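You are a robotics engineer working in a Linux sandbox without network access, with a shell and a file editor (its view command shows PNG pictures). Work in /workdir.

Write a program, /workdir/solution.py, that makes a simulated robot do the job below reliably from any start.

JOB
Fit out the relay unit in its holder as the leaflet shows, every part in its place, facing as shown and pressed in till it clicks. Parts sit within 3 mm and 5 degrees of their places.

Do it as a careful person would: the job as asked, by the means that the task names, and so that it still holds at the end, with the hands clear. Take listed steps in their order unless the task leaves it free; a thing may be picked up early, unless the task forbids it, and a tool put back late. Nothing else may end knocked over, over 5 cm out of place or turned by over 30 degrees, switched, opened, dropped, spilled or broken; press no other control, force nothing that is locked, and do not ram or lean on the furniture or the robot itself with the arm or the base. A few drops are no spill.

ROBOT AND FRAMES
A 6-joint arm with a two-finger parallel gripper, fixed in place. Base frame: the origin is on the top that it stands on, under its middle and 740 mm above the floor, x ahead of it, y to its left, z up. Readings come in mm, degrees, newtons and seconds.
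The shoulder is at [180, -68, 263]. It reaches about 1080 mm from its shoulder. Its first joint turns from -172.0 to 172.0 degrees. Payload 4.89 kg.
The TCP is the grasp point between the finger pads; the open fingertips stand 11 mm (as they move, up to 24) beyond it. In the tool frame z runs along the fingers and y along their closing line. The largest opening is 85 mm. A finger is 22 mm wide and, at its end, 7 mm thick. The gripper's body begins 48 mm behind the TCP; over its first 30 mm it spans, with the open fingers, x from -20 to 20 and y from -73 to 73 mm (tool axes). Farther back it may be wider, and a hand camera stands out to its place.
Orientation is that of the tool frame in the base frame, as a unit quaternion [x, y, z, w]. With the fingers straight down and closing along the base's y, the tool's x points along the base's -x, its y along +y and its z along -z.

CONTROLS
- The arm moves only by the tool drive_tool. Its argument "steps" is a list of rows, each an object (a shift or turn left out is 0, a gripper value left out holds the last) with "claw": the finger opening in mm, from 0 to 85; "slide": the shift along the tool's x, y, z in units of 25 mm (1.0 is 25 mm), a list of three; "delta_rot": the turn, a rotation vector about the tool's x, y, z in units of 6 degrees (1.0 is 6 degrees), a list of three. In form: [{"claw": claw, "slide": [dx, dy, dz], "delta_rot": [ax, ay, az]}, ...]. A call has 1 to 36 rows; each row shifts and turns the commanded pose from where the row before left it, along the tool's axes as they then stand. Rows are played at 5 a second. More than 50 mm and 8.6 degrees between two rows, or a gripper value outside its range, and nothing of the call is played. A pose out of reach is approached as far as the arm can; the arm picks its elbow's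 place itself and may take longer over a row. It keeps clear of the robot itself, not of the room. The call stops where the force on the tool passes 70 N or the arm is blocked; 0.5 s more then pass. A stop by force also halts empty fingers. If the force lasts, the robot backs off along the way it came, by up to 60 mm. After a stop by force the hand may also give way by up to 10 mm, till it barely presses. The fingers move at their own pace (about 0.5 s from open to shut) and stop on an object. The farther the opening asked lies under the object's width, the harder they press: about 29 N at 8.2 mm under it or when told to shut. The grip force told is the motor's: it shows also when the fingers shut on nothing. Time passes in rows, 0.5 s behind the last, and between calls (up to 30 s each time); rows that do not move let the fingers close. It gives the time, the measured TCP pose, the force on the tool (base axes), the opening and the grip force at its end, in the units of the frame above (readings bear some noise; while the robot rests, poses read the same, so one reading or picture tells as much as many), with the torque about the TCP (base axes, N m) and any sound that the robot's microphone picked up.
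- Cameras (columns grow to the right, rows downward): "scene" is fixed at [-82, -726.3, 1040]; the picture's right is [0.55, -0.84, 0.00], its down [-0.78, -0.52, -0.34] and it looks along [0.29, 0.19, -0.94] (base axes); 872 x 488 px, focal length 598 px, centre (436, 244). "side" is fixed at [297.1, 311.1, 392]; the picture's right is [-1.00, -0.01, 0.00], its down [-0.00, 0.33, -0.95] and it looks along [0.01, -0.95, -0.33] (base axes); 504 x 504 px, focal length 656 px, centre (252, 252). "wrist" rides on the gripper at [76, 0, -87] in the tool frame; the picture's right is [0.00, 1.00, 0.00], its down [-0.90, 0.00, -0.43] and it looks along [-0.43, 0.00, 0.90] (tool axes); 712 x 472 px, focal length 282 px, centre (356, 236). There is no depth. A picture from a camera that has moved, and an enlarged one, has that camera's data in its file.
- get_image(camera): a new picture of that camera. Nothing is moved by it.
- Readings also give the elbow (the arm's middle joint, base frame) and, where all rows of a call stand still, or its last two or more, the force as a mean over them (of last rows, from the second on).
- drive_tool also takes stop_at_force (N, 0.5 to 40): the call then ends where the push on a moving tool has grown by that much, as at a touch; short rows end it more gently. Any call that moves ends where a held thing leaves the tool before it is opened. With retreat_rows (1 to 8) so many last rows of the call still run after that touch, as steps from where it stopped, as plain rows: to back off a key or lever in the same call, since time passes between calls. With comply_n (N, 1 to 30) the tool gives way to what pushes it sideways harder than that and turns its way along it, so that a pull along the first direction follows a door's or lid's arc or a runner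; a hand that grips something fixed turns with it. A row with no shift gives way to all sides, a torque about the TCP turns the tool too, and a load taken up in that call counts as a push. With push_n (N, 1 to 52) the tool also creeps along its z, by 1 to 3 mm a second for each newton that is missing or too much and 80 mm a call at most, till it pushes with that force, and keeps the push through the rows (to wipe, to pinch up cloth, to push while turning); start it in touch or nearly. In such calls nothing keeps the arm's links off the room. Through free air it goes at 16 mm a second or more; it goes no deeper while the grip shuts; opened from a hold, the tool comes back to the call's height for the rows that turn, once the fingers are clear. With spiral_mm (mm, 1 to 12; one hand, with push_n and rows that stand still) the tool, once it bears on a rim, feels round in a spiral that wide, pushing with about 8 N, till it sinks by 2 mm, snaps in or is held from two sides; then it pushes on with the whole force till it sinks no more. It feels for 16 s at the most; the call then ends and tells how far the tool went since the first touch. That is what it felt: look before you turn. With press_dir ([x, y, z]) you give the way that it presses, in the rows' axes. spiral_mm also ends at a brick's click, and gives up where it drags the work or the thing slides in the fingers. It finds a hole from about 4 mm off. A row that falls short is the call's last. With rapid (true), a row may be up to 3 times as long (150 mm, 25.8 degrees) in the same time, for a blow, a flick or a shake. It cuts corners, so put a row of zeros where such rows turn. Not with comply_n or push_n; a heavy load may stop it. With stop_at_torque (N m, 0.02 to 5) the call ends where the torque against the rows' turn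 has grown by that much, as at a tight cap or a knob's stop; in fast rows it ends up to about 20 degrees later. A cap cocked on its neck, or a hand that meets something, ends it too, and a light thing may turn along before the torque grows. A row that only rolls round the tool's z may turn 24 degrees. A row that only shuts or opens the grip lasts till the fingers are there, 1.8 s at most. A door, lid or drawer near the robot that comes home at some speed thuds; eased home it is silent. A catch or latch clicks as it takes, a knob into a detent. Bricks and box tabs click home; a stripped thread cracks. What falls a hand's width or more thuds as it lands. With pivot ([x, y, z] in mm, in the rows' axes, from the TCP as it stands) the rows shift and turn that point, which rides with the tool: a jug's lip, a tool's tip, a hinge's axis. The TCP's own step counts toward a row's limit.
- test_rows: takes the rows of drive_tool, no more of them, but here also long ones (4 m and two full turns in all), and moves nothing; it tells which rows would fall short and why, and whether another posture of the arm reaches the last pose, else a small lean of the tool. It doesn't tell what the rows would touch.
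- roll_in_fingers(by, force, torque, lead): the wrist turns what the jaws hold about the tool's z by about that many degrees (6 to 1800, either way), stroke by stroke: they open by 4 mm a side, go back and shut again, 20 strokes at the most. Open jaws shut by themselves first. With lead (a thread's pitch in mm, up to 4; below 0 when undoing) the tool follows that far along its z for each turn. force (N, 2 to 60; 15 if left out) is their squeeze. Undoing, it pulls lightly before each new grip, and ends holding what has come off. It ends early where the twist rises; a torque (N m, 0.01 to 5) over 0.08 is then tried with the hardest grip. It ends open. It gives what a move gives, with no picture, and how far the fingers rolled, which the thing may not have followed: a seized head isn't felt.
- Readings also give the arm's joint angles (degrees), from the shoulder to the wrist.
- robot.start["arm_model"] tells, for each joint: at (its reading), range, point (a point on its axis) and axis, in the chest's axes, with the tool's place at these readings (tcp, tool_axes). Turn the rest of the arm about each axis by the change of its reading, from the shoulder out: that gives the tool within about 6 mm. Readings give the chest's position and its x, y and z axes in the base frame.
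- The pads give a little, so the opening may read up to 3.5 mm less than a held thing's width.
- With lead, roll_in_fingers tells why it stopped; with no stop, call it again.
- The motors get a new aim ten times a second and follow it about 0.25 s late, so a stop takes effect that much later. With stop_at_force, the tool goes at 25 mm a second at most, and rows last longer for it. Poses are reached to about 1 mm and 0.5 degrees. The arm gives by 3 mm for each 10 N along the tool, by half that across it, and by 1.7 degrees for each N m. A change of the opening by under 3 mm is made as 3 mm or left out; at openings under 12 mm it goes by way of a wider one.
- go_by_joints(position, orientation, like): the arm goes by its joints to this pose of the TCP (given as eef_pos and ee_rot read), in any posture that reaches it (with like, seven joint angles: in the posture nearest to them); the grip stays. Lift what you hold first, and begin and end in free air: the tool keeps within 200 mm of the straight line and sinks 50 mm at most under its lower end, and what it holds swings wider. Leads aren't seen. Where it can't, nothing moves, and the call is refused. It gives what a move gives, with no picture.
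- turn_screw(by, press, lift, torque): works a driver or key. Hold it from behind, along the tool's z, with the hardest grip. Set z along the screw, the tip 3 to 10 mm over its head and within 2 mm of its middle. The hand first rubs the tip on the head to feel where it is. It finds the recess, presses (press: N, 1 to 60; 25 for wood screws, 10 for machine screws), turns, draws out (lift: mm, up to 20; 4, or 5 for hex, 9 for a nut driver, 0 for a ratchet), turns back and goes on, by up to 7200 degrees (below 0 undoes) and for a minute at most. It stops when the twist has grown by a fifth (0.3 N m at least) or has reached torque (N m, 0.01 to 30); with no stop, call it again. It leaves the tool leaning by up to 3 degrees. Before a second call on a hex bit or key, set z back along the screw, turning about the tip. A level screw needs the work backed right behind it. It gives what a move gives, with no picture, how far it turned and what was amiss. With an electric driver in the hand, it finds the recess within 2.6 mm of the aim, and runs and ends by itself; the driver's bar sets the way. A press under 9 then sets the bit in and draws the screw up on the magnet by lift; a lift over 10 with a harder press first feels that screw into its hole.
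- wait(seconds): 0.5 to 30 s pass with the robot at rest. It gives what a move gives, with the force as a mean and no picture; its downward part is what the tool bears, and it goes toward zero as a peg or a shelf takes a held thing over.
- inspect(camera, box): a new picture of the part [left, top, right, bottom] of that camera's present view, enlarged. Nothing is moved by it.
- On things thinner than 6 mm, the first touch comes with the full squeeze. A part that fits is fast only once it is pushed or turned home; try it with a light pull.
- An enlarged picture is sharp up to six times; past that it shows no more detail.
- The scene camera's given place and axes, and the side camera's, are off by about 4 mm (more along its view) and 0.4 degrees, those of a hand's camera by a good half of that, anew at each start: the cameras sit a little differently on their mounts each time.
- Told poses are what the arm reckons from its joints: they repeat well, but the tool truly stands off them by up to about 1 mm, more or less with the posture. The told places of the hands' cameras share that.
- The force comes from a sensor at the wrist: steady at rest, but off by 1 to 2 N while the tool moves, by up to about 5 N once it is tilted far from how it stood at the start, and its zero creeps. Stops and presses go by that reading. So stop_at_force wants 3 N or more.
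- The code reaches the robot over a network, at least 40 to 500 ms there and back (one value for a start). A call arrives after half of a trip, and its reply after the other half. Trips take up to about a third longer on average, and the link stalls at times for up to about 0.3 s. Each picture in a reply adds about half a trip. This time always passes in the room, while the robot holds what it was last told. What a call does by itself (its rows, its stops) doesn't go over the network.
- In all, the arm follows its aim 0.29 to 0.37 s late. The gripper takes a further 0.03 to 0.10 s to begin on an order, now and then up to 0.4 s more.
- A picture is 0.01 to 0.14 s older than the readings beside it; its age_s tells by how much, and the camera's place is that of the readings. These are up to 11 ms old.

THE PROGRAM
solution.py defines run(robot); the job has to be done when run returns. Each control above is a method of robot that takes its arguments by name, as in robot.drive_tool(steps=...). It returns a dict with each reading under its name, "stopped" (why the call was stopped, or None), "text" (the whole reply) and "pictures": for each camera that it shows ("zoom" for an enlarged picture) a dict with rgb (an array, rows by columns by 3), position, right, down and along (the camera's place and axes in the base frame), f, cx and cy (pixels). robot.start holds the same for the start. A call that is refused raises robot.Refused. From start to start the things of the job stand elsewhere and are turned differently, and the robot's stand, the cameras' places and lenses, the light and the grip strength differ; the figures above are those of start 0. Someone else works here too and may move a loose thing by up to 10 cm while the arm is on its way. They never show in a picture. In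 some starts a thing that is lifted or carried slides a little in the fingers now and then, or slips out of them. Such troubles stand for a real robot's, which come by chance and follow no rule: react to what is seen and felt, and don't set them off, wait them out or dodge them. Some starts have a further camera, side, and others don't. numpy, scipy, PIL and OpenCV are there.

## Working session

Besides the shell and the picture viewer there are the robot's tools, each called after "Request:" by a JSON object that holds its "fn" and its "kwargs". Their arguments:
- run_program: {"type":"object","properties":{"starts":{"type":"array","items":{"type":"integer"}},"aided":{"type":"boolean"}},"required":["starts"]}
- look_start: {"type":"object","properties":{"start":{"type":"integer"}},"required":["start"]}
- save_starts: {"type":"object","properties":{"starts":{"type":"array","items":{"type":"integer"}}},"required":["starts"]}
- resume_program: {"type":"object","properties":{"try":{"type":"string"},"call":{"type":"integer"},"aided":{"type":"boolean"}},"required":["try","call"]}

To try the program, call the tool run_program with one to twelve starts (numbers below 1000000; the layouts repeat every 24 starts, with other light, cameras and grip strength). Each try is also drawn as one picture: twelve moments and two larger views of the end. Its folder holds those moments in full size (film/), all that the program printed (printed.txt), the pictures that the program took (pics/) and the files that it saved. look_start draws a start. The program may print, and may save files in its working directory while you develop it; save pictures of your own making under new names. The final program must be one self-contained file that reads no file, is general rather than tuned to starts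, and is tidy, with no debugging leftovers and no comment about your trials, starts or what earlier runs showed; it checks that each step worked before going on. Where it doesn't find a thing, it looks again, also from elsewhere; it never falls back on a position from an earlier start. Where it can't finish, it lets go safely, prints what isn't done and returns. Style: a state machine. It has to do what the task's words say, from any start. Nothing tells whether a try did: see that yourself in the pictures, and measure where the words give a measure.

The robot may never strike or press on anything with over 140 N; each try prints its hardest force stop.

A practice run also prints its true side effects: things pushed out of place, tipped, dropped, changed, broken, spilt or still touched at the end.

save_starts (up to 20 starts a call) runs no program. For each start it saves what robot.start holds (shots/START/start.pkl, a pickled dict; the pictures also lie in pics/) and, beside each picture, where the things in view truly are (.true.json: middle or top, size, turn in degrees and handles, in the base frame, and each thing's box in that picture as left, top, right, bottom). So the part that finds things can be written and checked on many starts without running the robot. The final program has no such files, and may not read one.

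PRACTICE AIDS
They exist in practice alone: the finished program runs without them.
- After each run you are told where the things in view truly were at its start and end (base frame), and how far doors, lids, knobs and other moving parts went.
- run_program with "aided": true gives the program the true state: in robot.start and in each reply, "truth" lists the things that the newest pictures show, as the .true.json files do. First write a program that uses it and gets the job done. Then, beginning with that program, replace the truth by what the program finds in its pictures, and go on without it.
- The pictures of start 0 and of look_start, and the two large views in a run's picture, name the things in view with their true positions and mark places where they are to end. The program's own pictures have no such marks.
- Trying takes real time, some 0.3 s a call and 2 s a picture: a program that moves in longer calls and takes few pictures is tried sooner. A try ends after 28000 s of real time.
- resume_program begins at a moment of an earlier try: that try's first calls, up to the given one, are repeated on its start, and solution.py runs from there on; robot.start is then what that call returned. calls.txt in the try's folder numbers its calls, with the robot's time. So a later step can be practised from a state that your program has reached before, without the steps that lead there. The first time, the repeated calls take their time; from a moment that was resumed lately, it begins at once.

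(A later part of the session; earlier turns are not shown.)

View /workdir/v/m0.png

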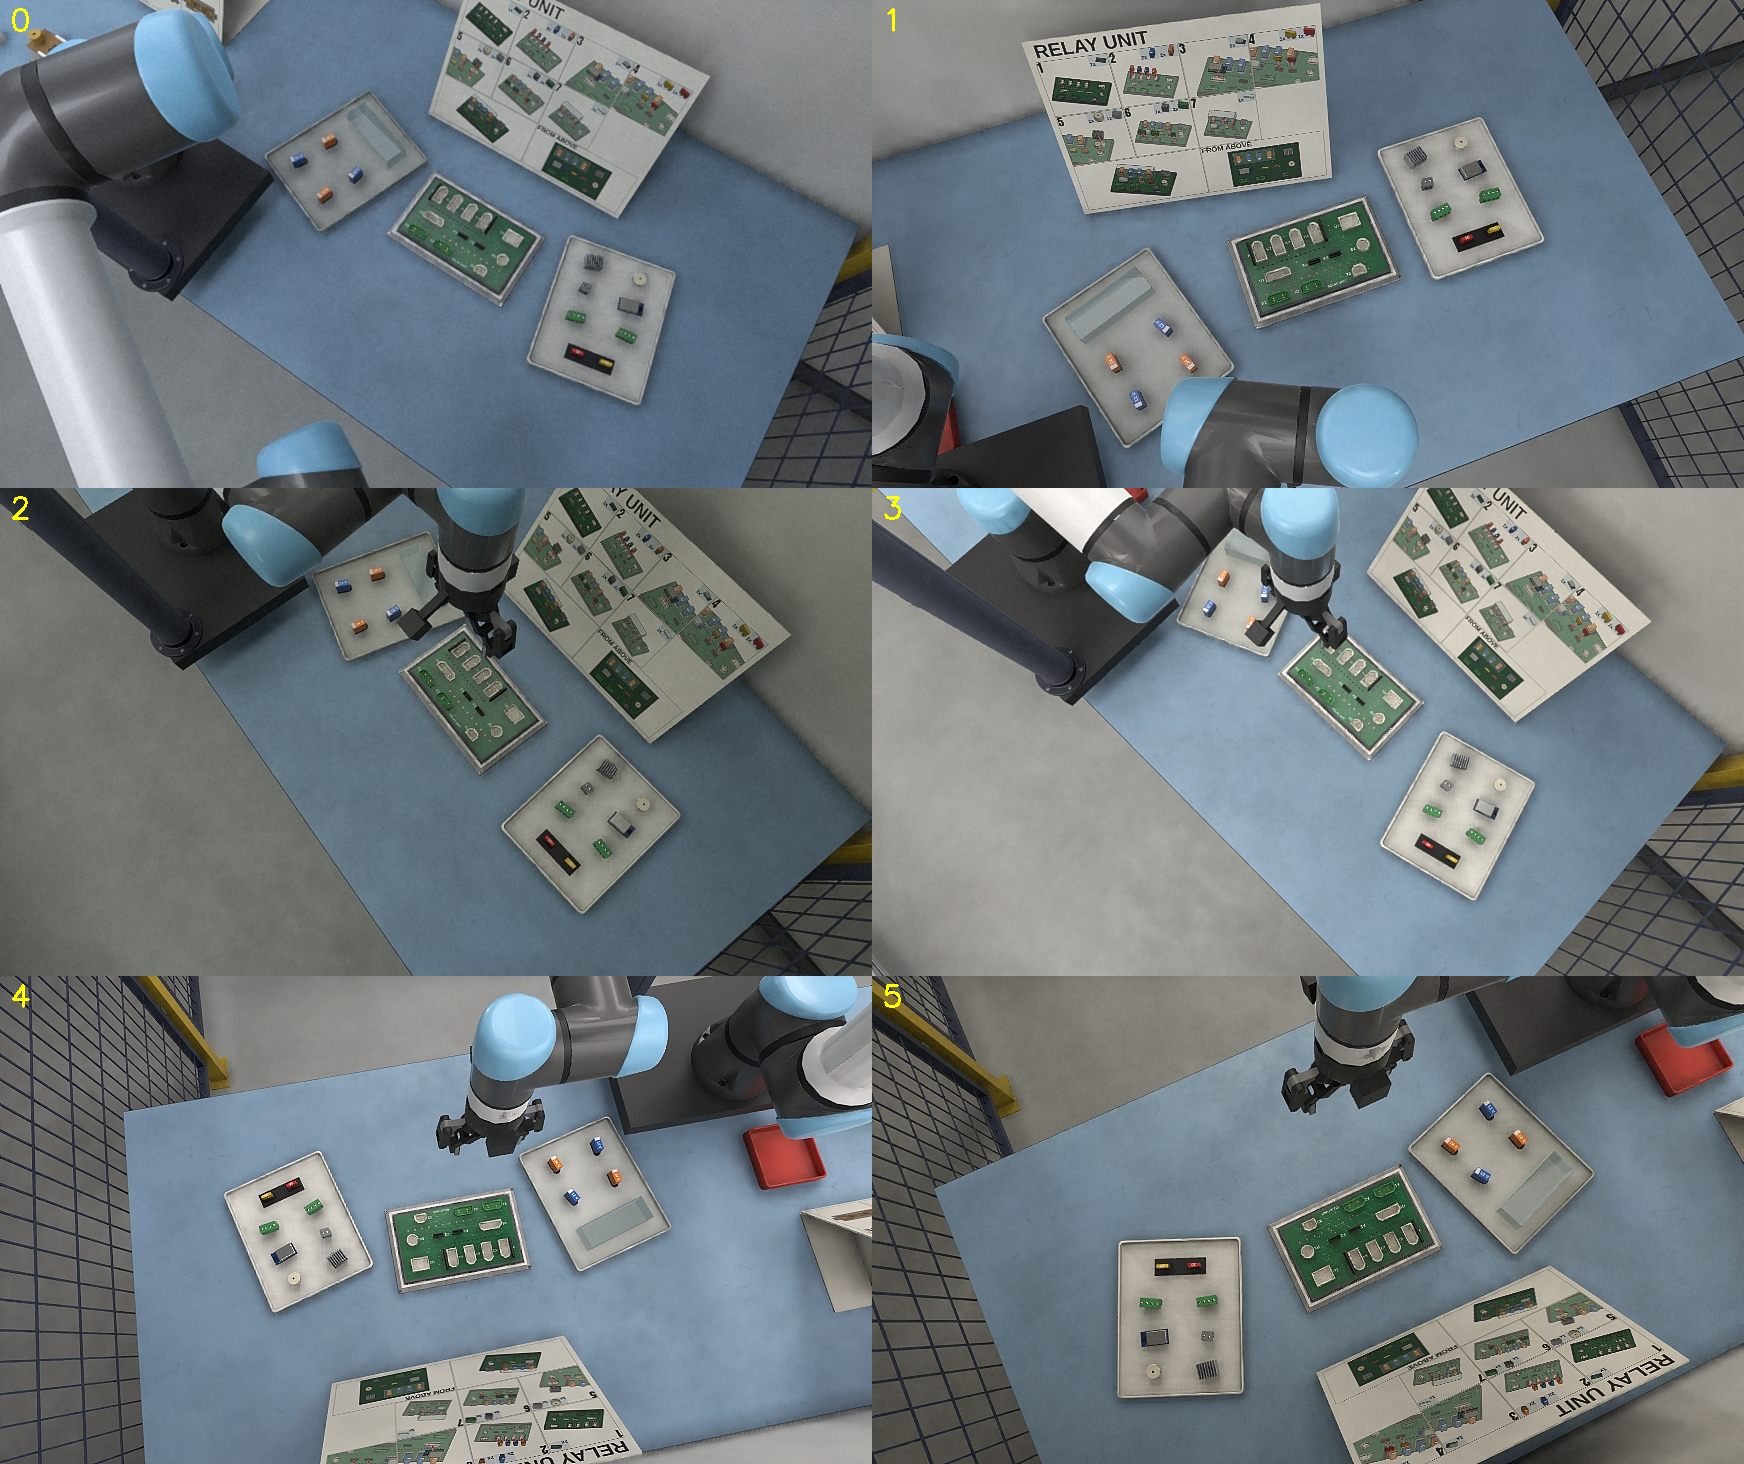

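View /workdir/v/m1.png

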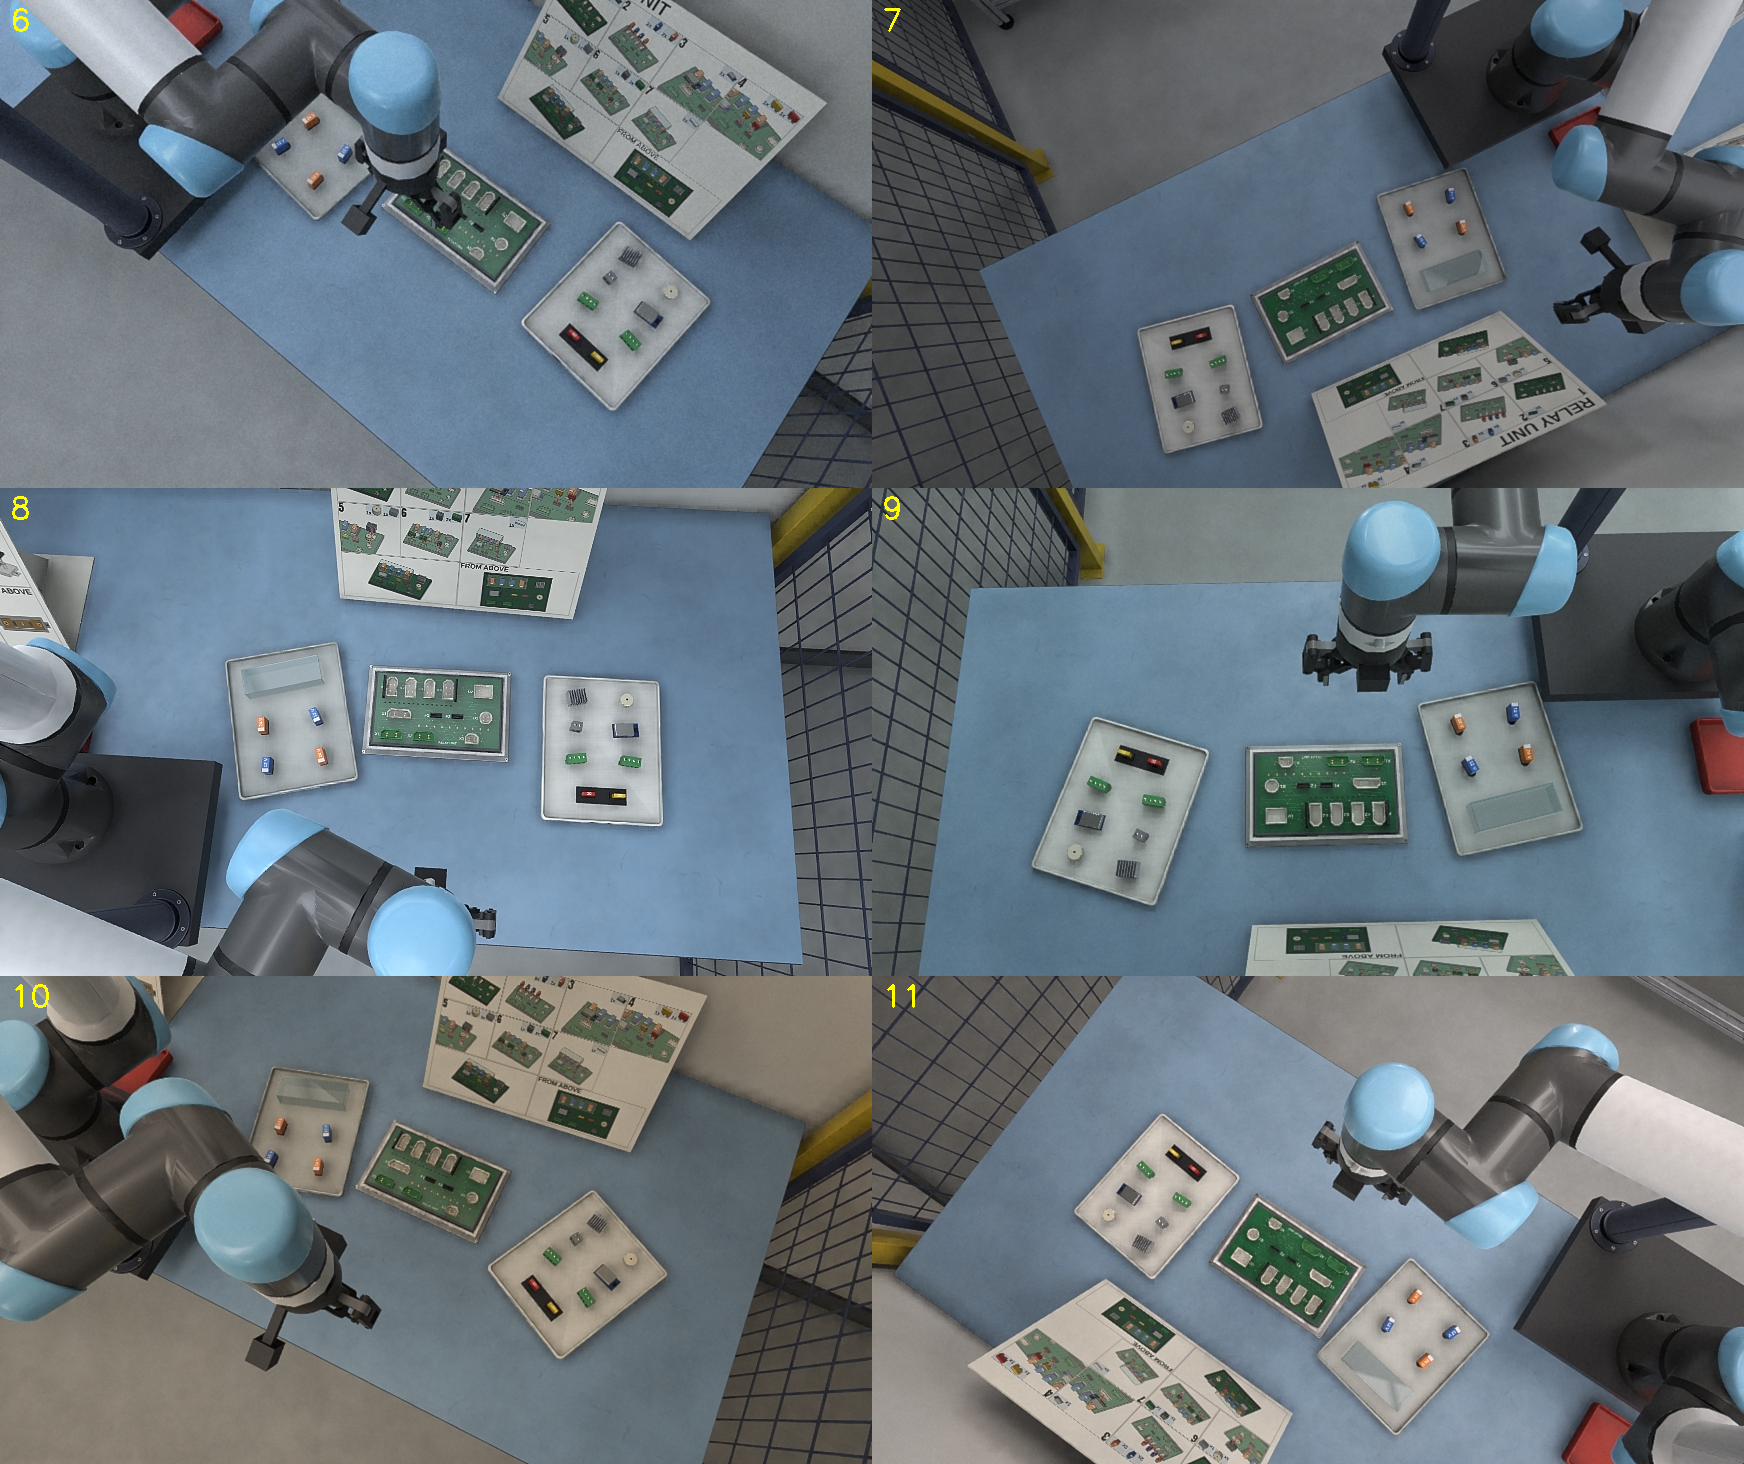

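View /workdir/v/m2.png

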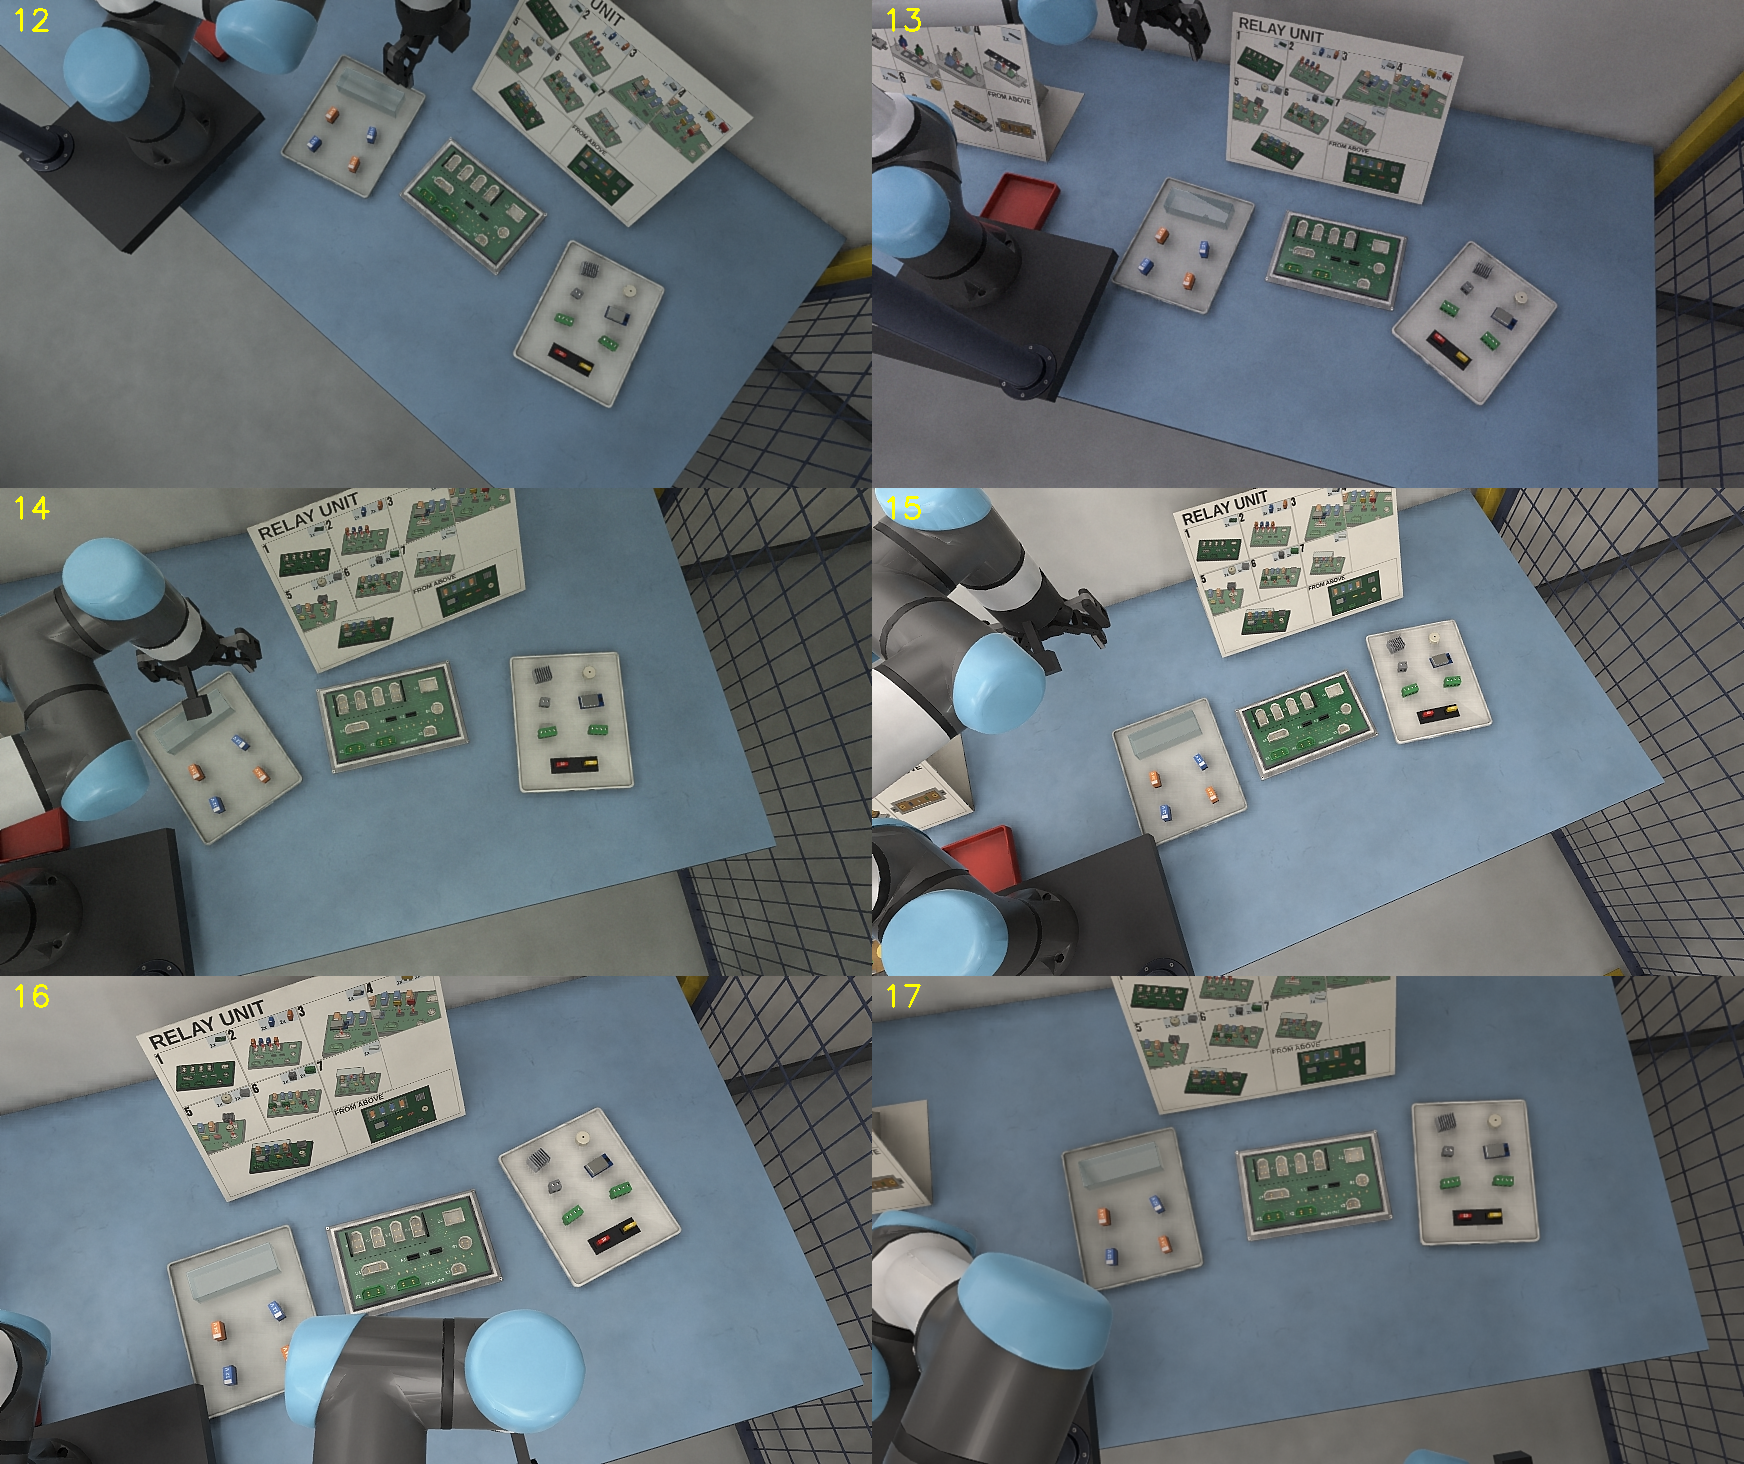

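View /workdir/v/m3.png

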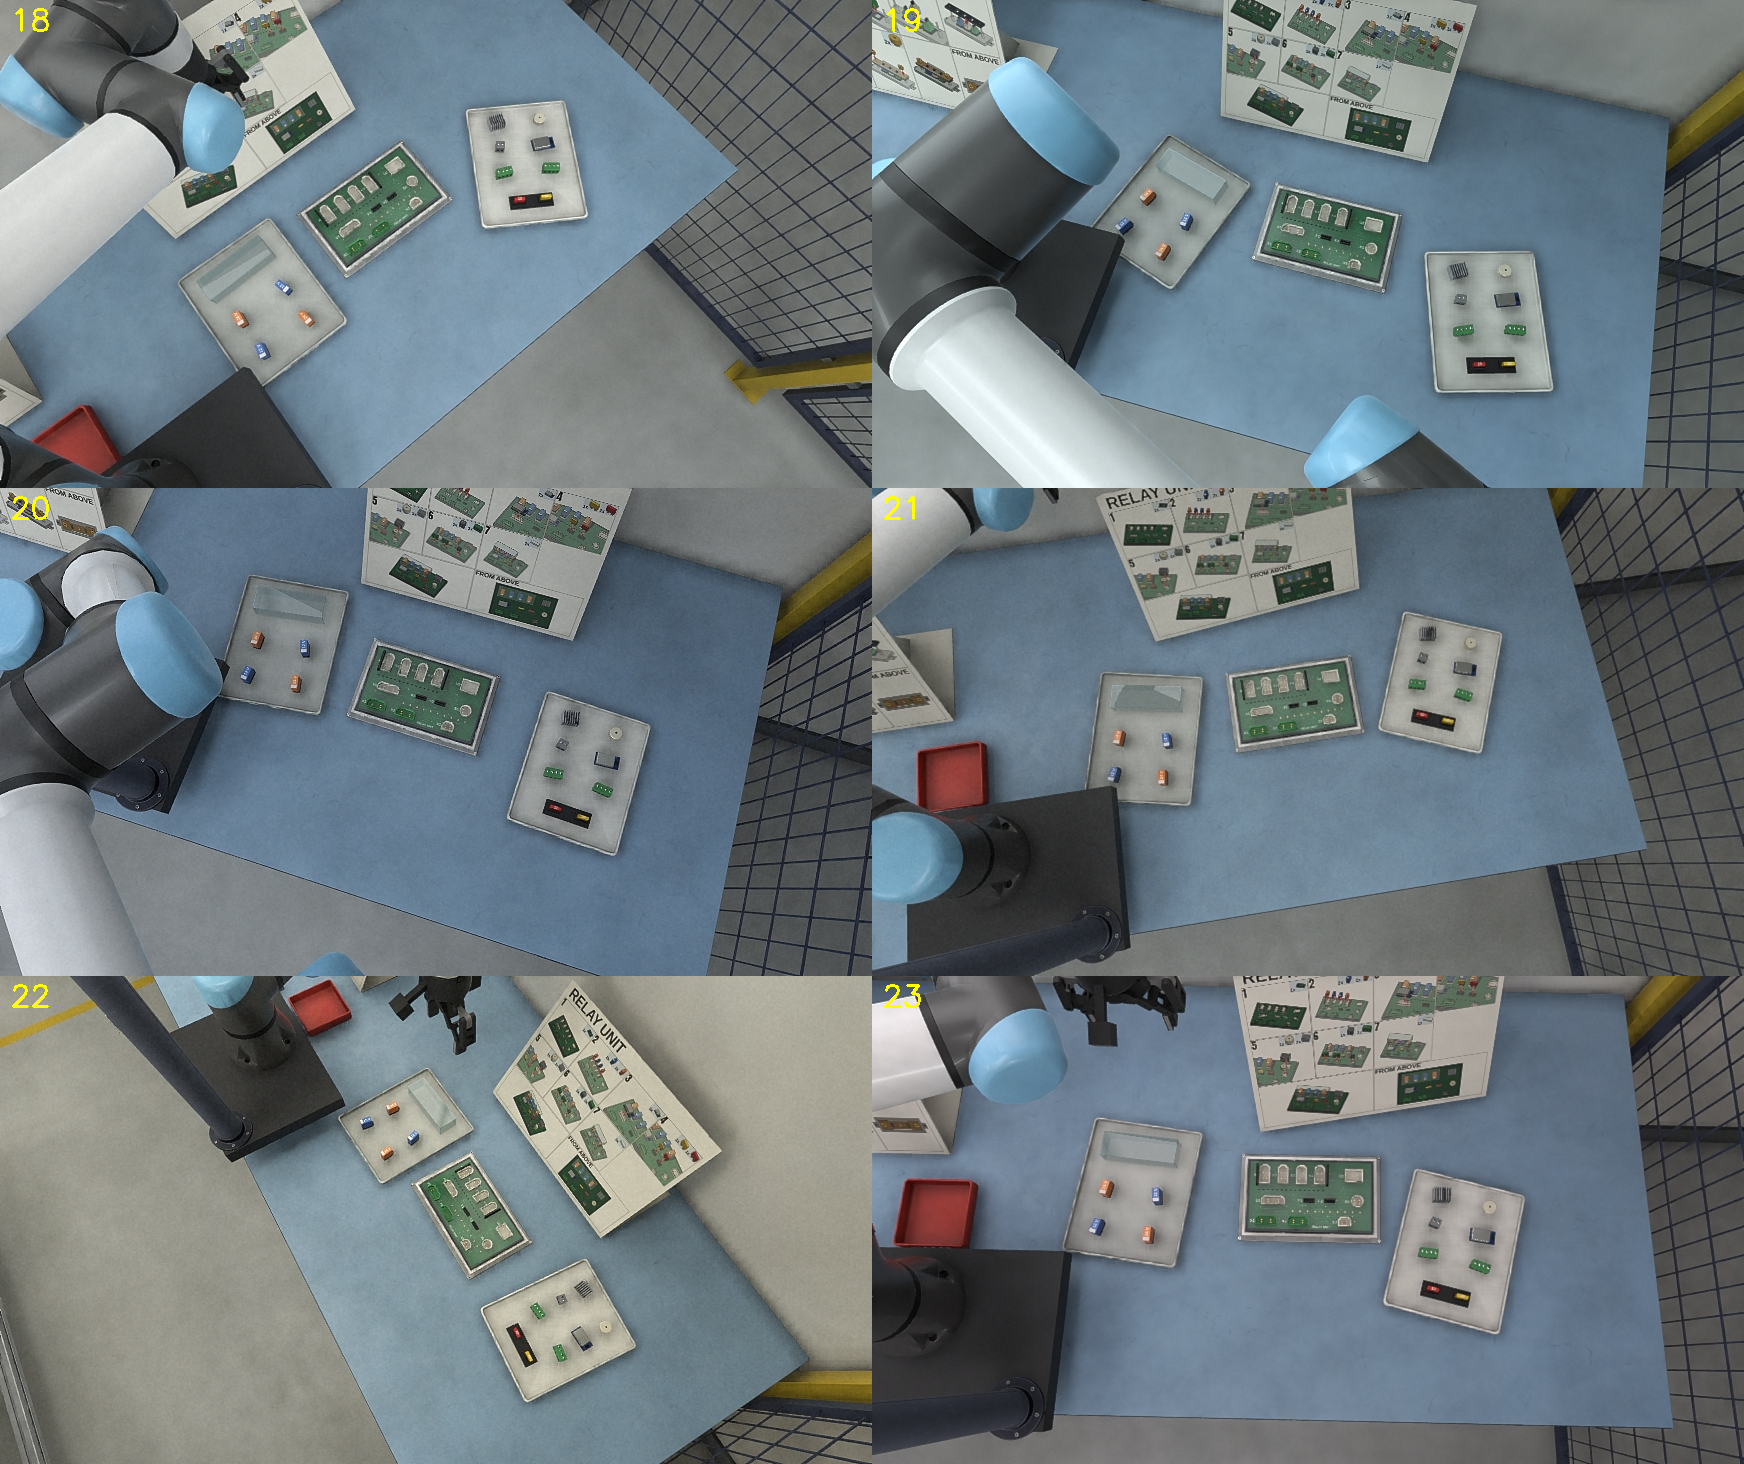

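```bash
cd /workdir; python3 -c "
import json
for s in range(24):
    T={}
    for c in ('scene','side','wrist'):
        for t in json.load(open(f'shots/{s}/pics/000_{c}.true.json'))['things']:
            T[(t['name'],tuple(t['centre']))]=t
    print(s,len(T),' '.join('%s(%d,%d,%d)'%(t['name'].replace('power ','').replace('blade ','')[:7],t['centre'][0],t['centre'][1],t['yaw']) for t in T.values()))
"
```

```text
0 13 relay(192,-288,-104) relay(222,-203,-120) relay(258,-311,-96) relay(288,-226,-115) fuse(194,-823,-78) fuse(204,-872,-78) termina(247,-791,-70) termina(265,-879,-84) supply (301,-780,-86) process(318,-863,-73) heat si(351,-769,-66) buzzer(369,-852,-78) relay g(346,-294,-108)
1 15 relay(177,-361,-66) relay(149,-276,-82) relay(243,-340,-58) relay(216,-254,-77) fuse(218,-845,-90) fuse(218,-895,-90) termina(276,-825,-82) termina(276,-915,-96) supply (331,-825,-98) process(331,-910,-85) heat si(383,-825,-78) buzzer(383,-910,-90) relay g(303,-274,-70) relay u(273,-600,-90) relay k(234,-296,-72)
2 16 relay(188,-313,-99) relay(211,-226,-115) relay(255,-331,-91) relay(278,-244,-110) fuse(216,-837,-85) fuse(220,-887,-85) termina(272,-812,-77) termina(280,-902,-91) supply (327,-807,-93) process(334,-892,-80) heat si(379,-803,-73) buzzer(386,-887,-85) relay g(341,-307,-103) relay u(273,-550,-90) leaflet(560,-600,-87) relay k(272,-288,-105)
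3 16 relay(230,-321,-62) relay(196,-238,-78) relay(295,-295,-54) relay(261,-212,-73) fuse(153,-855,-77) fuse(164,-903,-77) termina(204,-822,-69) termina(225,-909,-83) supply (258,-809,-85) process(277,-892,-72) heat si(308,-797,-65) buzzer(328,-880,-77) relay g(349,-224,-66) relay u(273,-550,-90) relay k(283,-252,-68) leaflet(555,-623,-94)
4 16 relay(169,-339,-70) relay(147,-252,-86) relay(237,-322,-62) relay(215,-235,-81) fuse(116,-836,-74) fuse(130,-885,-74) termina(167,-802,-66) termina(191,-888,-80) supply (220,-787,-82) process(243,-869,-69) heat si(270,-773,-62) buzzer(293,-855,-74) relay g(301,-260,-74) relay u(273,-550,-90) relay k(231,-277,-76) small p(200,-839,-74)
5 15 relay(206,-339,-66) relay(178,-254,-82) relay(273,-317,-58) relay(244,-232,-77) fuse(204,-806,-113) fuse(185,-852,-113) termina(266,-811,-105) termina(230,-893,-119) supply (316,-833,-121) process(282,-911,-108) heat si(364,-853,-101) buzzer(330,-931,-113) relay g(332,-250,-70) relay u(273,-550,-90) relay k(263,-273,-72)
6 16 relay(159,-309,-91) relay(169,-220,-107) relay(228,-317,-83) relay(239,-228,-102) fuse(215,-813,-97) fuse(209,-862,-97) termina(275,-799,-89) termina(265,-889,-103) supply (330,-806,-105) process(320,-890,-92) heat si(381,-812,-85) buzzer(372,-896,-97) relay g(310,-281,-95) relay u(273,-550,-90) relay k(239,-273,-97) fuse st(212,-838,-97)
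7 16 relay(185,-303,-93) relay(199,-214,-109) relay(254,-314,-85) relay(268,-225,-104) fuse(224,-794,-102) fuse(214,-843,-102) termina(285,-787,-94) termina(266,-875,-108) supply (339,-799,-110) process(321,-882,-97) heat si(390,-810,-90) buzzer(372,-893,-102) relay g(337,-281,-97) leaflet(536,-448,-94) relay k(266,-270,-99) scrap t(228,100,-90)
8 15 relay(184,-360,-70) relay(163,-272,-86) relay(252,-343,-62) relay(231,-256,-81) fuse(145,-806,-90) fuse(145,-856,-90) termina(203,-786,-82) termina(203,-876,-96) supply (258,-786,-98) process(258,-871,-85) heat si(310,-786,-78) buzzer(310,-871,-90) relay g(316,-281,-74) relay u(273,-550,-90) fuse st(145,-831,-90)
9 16 relay(169,-335,-74) relay(153,-246,-90) relay(238,-322,-66) relay(221,-234,-85) fuse(220,-815,-108) fuse(205,-862,-108) termina(282,-814,-100) termina(253,-899,-114) supply (334,-831,-116) process(307,-912,-103) heat si(383,-847,-96) buzzer(357,-928,-108) relay g(305,-264,-78) relay u(273,-550,-90) relay k(235,-277,-80) leaflet(564,-454,-90)
10 15 relay(200,-347,-68) relay(175,-260,-84) relay(267,-328,-60) relay(243,-241,-79) fuse(166,-795,-118) fuse(142,-839,-118) termina(226,-804,-110) termina(184,-884,-124) supply (275,-830,-126) process(235,-905,-113) heat si(321,-854,-106) buzzer(281,-929,-118) relay g(329,-263,-72) relay u(273,-550,-90) fuse st(154,-817,-118)
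11 16 relay(194,-375,-95) relay(211,-287,-111) relay(263,-388,-87) relay(280,-300,-106) fuse(225,-843,-96) fuse(220,-893,-96) termina(284,-829,-88) termina(275,-919,-102) supply (339,-835,-104) process(330,-919,-91) heat si(391,-840,-84) buzzer(382,-924,-96) relay g(347,-359,-99) relay u(273,-600,-90) relay k(276,-345,-101) fuse st(222,-868,-96)
12 16 relay(321,182,18) relay(233,163,2) relay(306,250,26) relay(218,231,7) fuse(853,156,12) fuse(902,166,12) termina(822,208,20) termina(910,227,6) supply (811,262,4) process(894,280,17) heat si(800,313,24) buzzer(883,331,12) relay g(246,316,14) relay u(550,273,0) relay k(261,246,12) leaflet(606,544,-4)
13 15 relay(154,-340,-89) relay(162,-250,-105) relay(224,-346,-81) relay(232,-257,-100) fuse(158,-813,-118) fuse(134,-857,-118) termina(218,-823,-110) termina(175,-902,-124) supply (267,-849,-126) process(226,-924,-113) heat si(312,-873,-106) buzzer(272,-948,-118) relay g(305,-308,-93) leaflet(531,-530,-91) relay k(233,-302,-95)
14 16 relay(219,-356,-61) relay(185,-272,-77) relay(284,-329,-53) relay(249,-246,-72) fuse(117,-871,-100) fuse(108,-920,-100) termina(178,-862,-92) termina(162,-950,-106) supply (232,-872,-108) process(217,-955,-95) heat si(283,-881,-88) buzzer(268,-964,-100) relay g(338,-258,-65) relay k(271,-285,-67) relay u(273,-600,-90) leaflet(513,-674,-80)
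15 14 relay(200,-329,-84) relay(199,-239,-100) relay(270,-328,-76) relay(269,-238,-95) fuse(193,-780,-100) fuse(185,-829,-100) termina(254,-770,-92) termina(239,-859,-106) supply (308,-779,-108) process(294,-863,-95) heat si(359,-788,-88) buzzer(345,-872,-100) relay g(346,-283,-88) relay k(274,-283,-90)
16 14 relay(170,-331,-80) relay(163,-241,-96) relay(239,-326,-72) relay(233,-236,-91) fuse(210,-842,-78) fuse(221,-891,-78) termina(263,-810,-70) termina(282,-898,-84) supply (316,-798,-86) process(334,-881,-73) heat si(367,-787,-66) buzzer(385,-870,-78) relay g(313,-276,-84) relay u(273,-550,-90)
17 13 relay(210,-339,-79) relay(202,-250,-95) relay(279,-334,-71) relay(272,-244,-90) fuse(176,-842,-97) fuse(170,-891,-97) termina(236,-829,-89) termina(226,-918,-103) supply (291,-835,-105) process(281,-920,-92) heat si(343,-842,-85) buzzer(332,-926,-97) relay g(352,-283,-83)
18 16 relay(177,-329,-84) relay(177,-239,-100) relay(247,-329,-76) relay(247,-239,-95) fuse(111,-767,-122) fuse(85,-809,-122) termina(171,-781,-114) termina(123,-857,-128) supply (218,-810,-130) process(172,-882,-117) heat si(262,-838,-110) buzzer(216,-910,-122) relay g(324,-284,-88) leaflet(553,-431,-88) relay u(273,-550,-90) relay k(252,-284,-90)
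19 14 relay(164,-269,-102) relay(192,-183,-118) relay(230,-291,-94) relay(258,-205,-113) fuse(110,-855,-74) fuse(124,-903,-74) termina(161,-820,-66) termina(185,-907,-80) supply (214,-805,-82) process(236,-887,-69) heat si(264,-791,-62) buzzer(287,-873,-74) relay g(317,-272,-106) fuse st(117,-879,-74)
20 13 relay(172,-321,-77) relay(161,-231,-93) relay(241,-312,-69) relay(231,-223,-88) fuse(93,-832,-92) fuse(92,-882,-92) termina(152,-814,-84) termina(149,-904,-98) supply (207,-815,-100) process(205,-900,-87) heat si(259,-817,-80) buzzer(257,-902,-92) relay g(312,-258,-81)
21 14 relay(167,-288,-96) relay(186,-200,-112) relay(236,-302,-88) relay(255,-214,-107) fuse(208,-785,-112) fuse(189,-831,-112) termina(269,-789,-104) termina(235,-872,-118) supply (320,-810,-120) process(287,-888,-107) heat si(368,-829,-100) buzzer(335,-908,-112) relay g(321,-275,-100) leaflet(561,-496,-83)
22 16 relay(183,-338,-81) relay(179,-248,-97) relay(253,-335,-73) relay(249,-245,-92) fuse(219,-814,-95) fuse(215,-864,-95) termina(279,-799,-87) termina(271,-889,-101) supply (334,-804,-103) process(326,-889,-90) heat si(386,-809,-83) buzzer(378,-894,-95) relay g(328,-286,-85) relay k(256,-290,-87) leaflet(575,-526,-89) relay u(273,-550,-90)
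23 16 relay(199,-323,-92) relay(211,-234,-108) relay(268,-333,-84) relay(280,-243,-103) fuse(114,-809,-104) fuse(102,-858,-104) termina(175,-804,-96) termina(154,-891,-110) supply (229,-817,-112) process(208,-899,-99) heat si(279,-829,-92) buzzer(259,-912,-104) relay g(350,-298,-96) relay k(279,-289,-98) relay u(273,-600,-90) leaflet(530,-695,-79)
```

```bash
cd /workdir; cat > solution.py <<'EOF'
import numpy as np, pickle
from scipy.spatial.transform import Rotation as R
def run(robot):
    print(robot.start.get('truth'))
    out=[]
    W,H=872,488
    for box in ([140,0,470,220],[160,50,305,131],[250,45,395,126],[330,20,475,101],[180,105,325,186],[270,90,415,171],[200,145,345,226],[320,125,465,206],[345,185,545,335],[355,200,500,281],[355,250,500,331],[500,110,680,285],[160,240,380,450]):
        r=robot.inspect(camera='scene',box=box)
        z=r['pictures']['zoom']
        print(box,z['rgb'].shape,z['f'],z['cx'],z['cy'])
        out.append(z)
    print(r.keys()); print(r['text'])
EOF
```

```text
(no output)
```

Request:
{"fn": "run_program", "kwargs": {"starts": [1], "aided": true}}

```text
start 1: the program ran to its end; ended at 2 s after 13 calls; force stops 0; side effects: none; picture: runs/003_start1/film.png
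truly, at the start (base frame, mm): power relay middle [177.0, -361.0, 18.0], turned -66.0 degrees; power relay middle [149.0, -276.0, 18.0], turned -82.0 degrees; power relay middle [243.0, -340.0, 18.0], turned -58.0 degrees; power relay middle [216.0, -254.0, 18.0], turned -77.0 degrees; blade fuse middle [218.0, -845.0, 17.0], turned -90.0 degrees; blade fuse middle [218.0, -895.0, 17.0], turned -90.0 degrees; terminal block middle [276.0, -825.0, 16.0], turned -82.0 degrees; terminal block middle [276.0, -915.0, 16.0], turned -96.0 degrees; supply block middle [331.0, -825.0, 16.0], turned -98.0 degrees; processor module middle [331.0, -910.0, 13.0], turned -85.0 degrees; heat sink middle [383.0, -825.0, 17.0], turned -78.0 degrees; buzzer middle [383.0, -910.0, 14.0], turned -90.0 degrees; relay guard middle [303.0, -274.0, 21.0], turned -70.0 degrees; relay unit middle [273.0, -600.0, 18.0], turned -90.0 degrees; relay kit tray middle [234.0, -296.0, 6.0], turned -72.0 degrees
truly, at the end (base frame, mm): power relay middle [177.0, -361.0, 18.0], turned -66.0 degrees; power relay middle [149.0, -276.0, 18.0], turned -82.0 degrees; power relay middle [243.0, -340.0, 18.0], turned -58.0 degrees; power relay middle [216.0, -254.0, 18.0], turned -77.0 degrees; blade fuse middle [218.0, -845.0, 17.0], turned -90.0 degrees; blade fuse middle [218.0, -895.0, 17.0], turned -90.0 degrees; terminal block middle [276.0, -825.0, 16.0], turned -82.0 degrees; terminal block middle [276.0, -915.0, 16.0], turned -96.0 degrees; supply block middle [331.0, -825.0, 16.0], turned -98.0 degrees; processor module middle [331.0, -910.0, 13.0], turned -85.0 degrees; heat sink middle [383.0, -825.0, 17.0], turned -78.0 degrees; buzzer middle [383.0, -910.0, 14.0], turned -90.0 degrees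; relay guard middle [303.0, -274.0, 21.0], turned -70.0 degrees; relay unit middle [273.0, -600.0, 18.0], turned -90.0 degrees; relay kit tray middle [234.0, -296.0, 6.0], turned -72.0 degrees
'power relay', 'centre': [216.0, -254.0, 18.0], 'size': [13.0, 29.0, 27.0], 'yaw': -77.0, 'tilt': 0, 'foot_top_z': [4.0, 31.0]}, {'name': 'blade fuse', 'centre': [218.0, -845.0, 17.0], 'size': [19.0, 5.0, 19.0], 'yaw': -90.0, 'tilt': 0, 'foot_top_z': [7.0, 26.0]}, {'name': 'blade fuse', 'centre': [218.0, -895.0, 17.0], 'size': [19.0, 5.0, 19.0], 'yaw': -90.0, 'tilt': 0, 'foot_top_z': [7.0, 26.0]}, {'name': 'terminal block', 'centre': [276.0, -825.0, 16.0], 'size': [31.0, 15.0, 24.0], 'yaw': -82.0, 'tilt': 0, 'foot_top_z': [4.0, 28.0]}, {'name': 'terminal block', 'centre': [276.0, -915.0, 16.0], 'size': [31.0, 15.0, 24.0], 'yaw': -96.0, 'tilt': 0, 'foot_top_z': [4.0, 28.0]}, {'name': 'supply block', 'centre': [331.0, -825.0, 16.0], 'size': [17.0, 15.0, 24.0], 'yaw': -98.0, 'tilt': 0, 'foot_top_z': [4.0, 28.0]}, {'name': 'processor module', 'centre': [331.0, -910.0, 13.0], 'size': [44.0, 24.0, 18.0], 'yaw': -85.0, 'tilt': 0, 'foot_top_z': [4.0, 22.0]}, {'name': 'heat sink', 'centre': [383.0, -825.0, 17.0], 'size': [30.0, 24.0, 26.0], 'yaw': -78.0, 'tilt': 0, 'foot_top_z': [4.0, 30.0]}, {'name': 'buzzer', 'centre': [383.0, -910.0, 14.0], 'size': [23.0, 23.0, 19.0], 'yaw': -90.0, 'tilt': 0, 'foot_top_z': [4.0, 23.0]}, {'name': 'relay guard', 'centre': [303.0, -274.0, 21.0], 'size': [132.0, 45.0, 33.0], 'yaw': -70.0, 'tilt': 0, 'foot_top_z': [4.0, 37.0]}, {'name': 'relay unit', 'centre': [273.0, -600.0, 18.0], 'size': [220.0, 130.0, 25.0], 'yaw': -90.0, 'tilt': 0, 'foot_top_z': [6.0, 31.0]}, {'name': 'relay kit tray', 'centre': [234.0, -296.0, 6.0], 'size': [200.0, 250.0, 12.0], 'yaw':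 -72.0, 'tilt': 0, 'foot_top_z': [0.0, 12.0]}]
[140, 0, 470, 220] (488, 872, 3) 1487.0 726.6 541.2
[160, 50, 305, 131] (488, 872, 3) 4031.6 1659.8 1167.1
[250, 45, 395, 126] (488, 872, 3) 4031.6 1118.6 1197.2
[330, 20, 475, 101] (488, 872, 3) 4031.6 637.5 1347.5
[180, 105, 325, 186] (488, 872, 3) 4031.6 1539.5 836.4
[270, 90, 415, 171] (488, 872, 3) 4031.6 998.3 926.6
[200, 145, 345, 226] (488, 872, 3) 4031.6 1419.3 595.8
[320, 125, 465, 206] (488, 872, 3) 4031.6 697.6 716.1
[345, 185, 545, 335] (488, 872, 3) 2181.0 406.7 191.9
[355, 200, 500, 281] (488, 872, 3) 4031.6 487.1 265.0
[355, 250, 500, 331] (488, 872, 3) 4031.6 487.1 -35.6
[500, 110, 680, 285] (488, 872, 3) 1869.4 6.6 373.7
[160, 240, 380, 450] (488, 872, 3) 1557.8 821.8 9.3
dict_keys(['stopped', 'text', '2.32 times; it has an f, cx and cy of its own', 'truth', 'pictures'])
2.32 times; it has an f, cx and cy of its own
```

```bash
cd /workdir; ls -R runs/003_start1; cat runs/003_start1/calls.txt
```

```text
runs/003_start1:
calls.txt
film
film.png
pics
printed.txt
solution.py

runs/003_start1/film:
00_0s.png
01_0s.png
02_0s.png
03_0s.png
04_0s.png
05_0s.png
06_2s.png
07_2s.png
08_2s.png
09_2s.png
10_2s.png
11_2s.png

runs/003_start1/pics:
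000_scene.json
000_scene.png
000_side.json
000_side.png
000_wrist.json
000_wrist.png
001_zoom.json
001_zoom.png
002_zoom.json
002_zoom.png
003_zoom.json
003_zoom.png
004_zoom.json
004_zoom.png
005_zoom.json
005_zoom.png
006_zoom.json
006_zoom.png
007_zoom.json
007_zoom.png
008_zoom.json
008_zoom.png
009_zoom.json
009_zoom.png
010_zoom.json
010_zoom.png
011_zoom.json
011_zoom.png
012_zoom.json
012_zoom.png
013_zoom.json
013_zoom.png
1 0.1 s inspect
2 0.3 s inspect
3 0.5 s inspect
4 0.6 s inspect
5 0.8 s inspect
6 0.9 s inspect
7 1.1 s inspect
8 1.2 s inspect
9 1.4 s inspect
10 1.6 s inspect
11 1.7 s inspect
12 2.0 s inspect
13 2.2 s inspect
```

View /workdir/runs/003_start1/film.png

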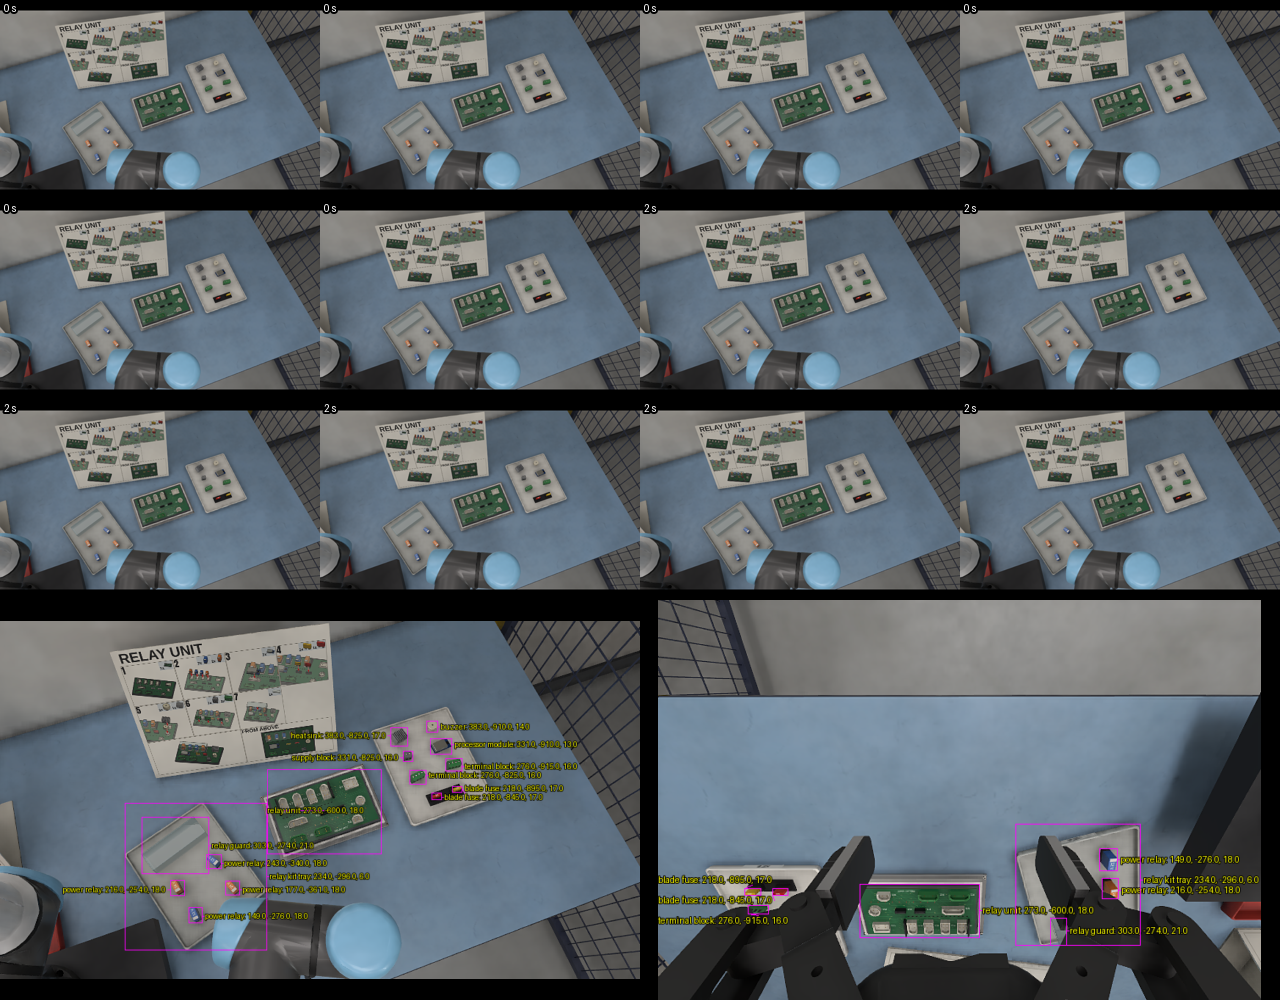

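```bash
cd /workdir; cat > mont.py <<'EOF'
import sys, cv2, numpy as np
def mont(ims, cols, out=None, size=None, labels=None):
    ims=[cv2.imread(i) if isinstance(i,str) else i for i in ims]
    if size: ims=[cv2.resize(i,(size,int(i.shape[0]*size/i.shape[1])),interpolation=cv2.INTER_AREA if size<i.shape[1] else cv2.INTER_CUBIC) for i in ims]
    h=max(i.shape[0] for i in ims); w=max(i.shape[1] for i in ims)
    rows=(len(ims)+cols-1)//cols
    M=np.zeros((rows*h,cols*w,3),np.uint8)
    for k,i in enumerate(ims):
        if i.ndim==2: i=np.dstack([i]*3)
        M[k//cols*h:k//cols*h+i.shape[0],k%cols*w:k%cols*w+i.shape[1]]=i
        if labels: cv2.putText(M,str(labels[k]),(k%cols*w+4,k//cols*h+16),0,0.5,(0,255,255),1)
    if out: cv2.imwrite(out,M)
    return M
if __name__=='__main__':
    import os
    mont(sys.argv[4:],int(sys.argv[2]),sys.argv[1],int(sys.argv[3]) or None,[os.path.basename(p)[:-4] for p in sys.argv[4:]])
EOF
python3 mont.py v/a.png 2 0 runs/003_start1/pics/00[1-6]_zoom.png; python3 mont.py v/b.png 2 0 runs/003_start1/pics/00[78]_zoom.png runs/003_start1/pics/01[0-3]_zoom.png
```

```text
(no output)
```

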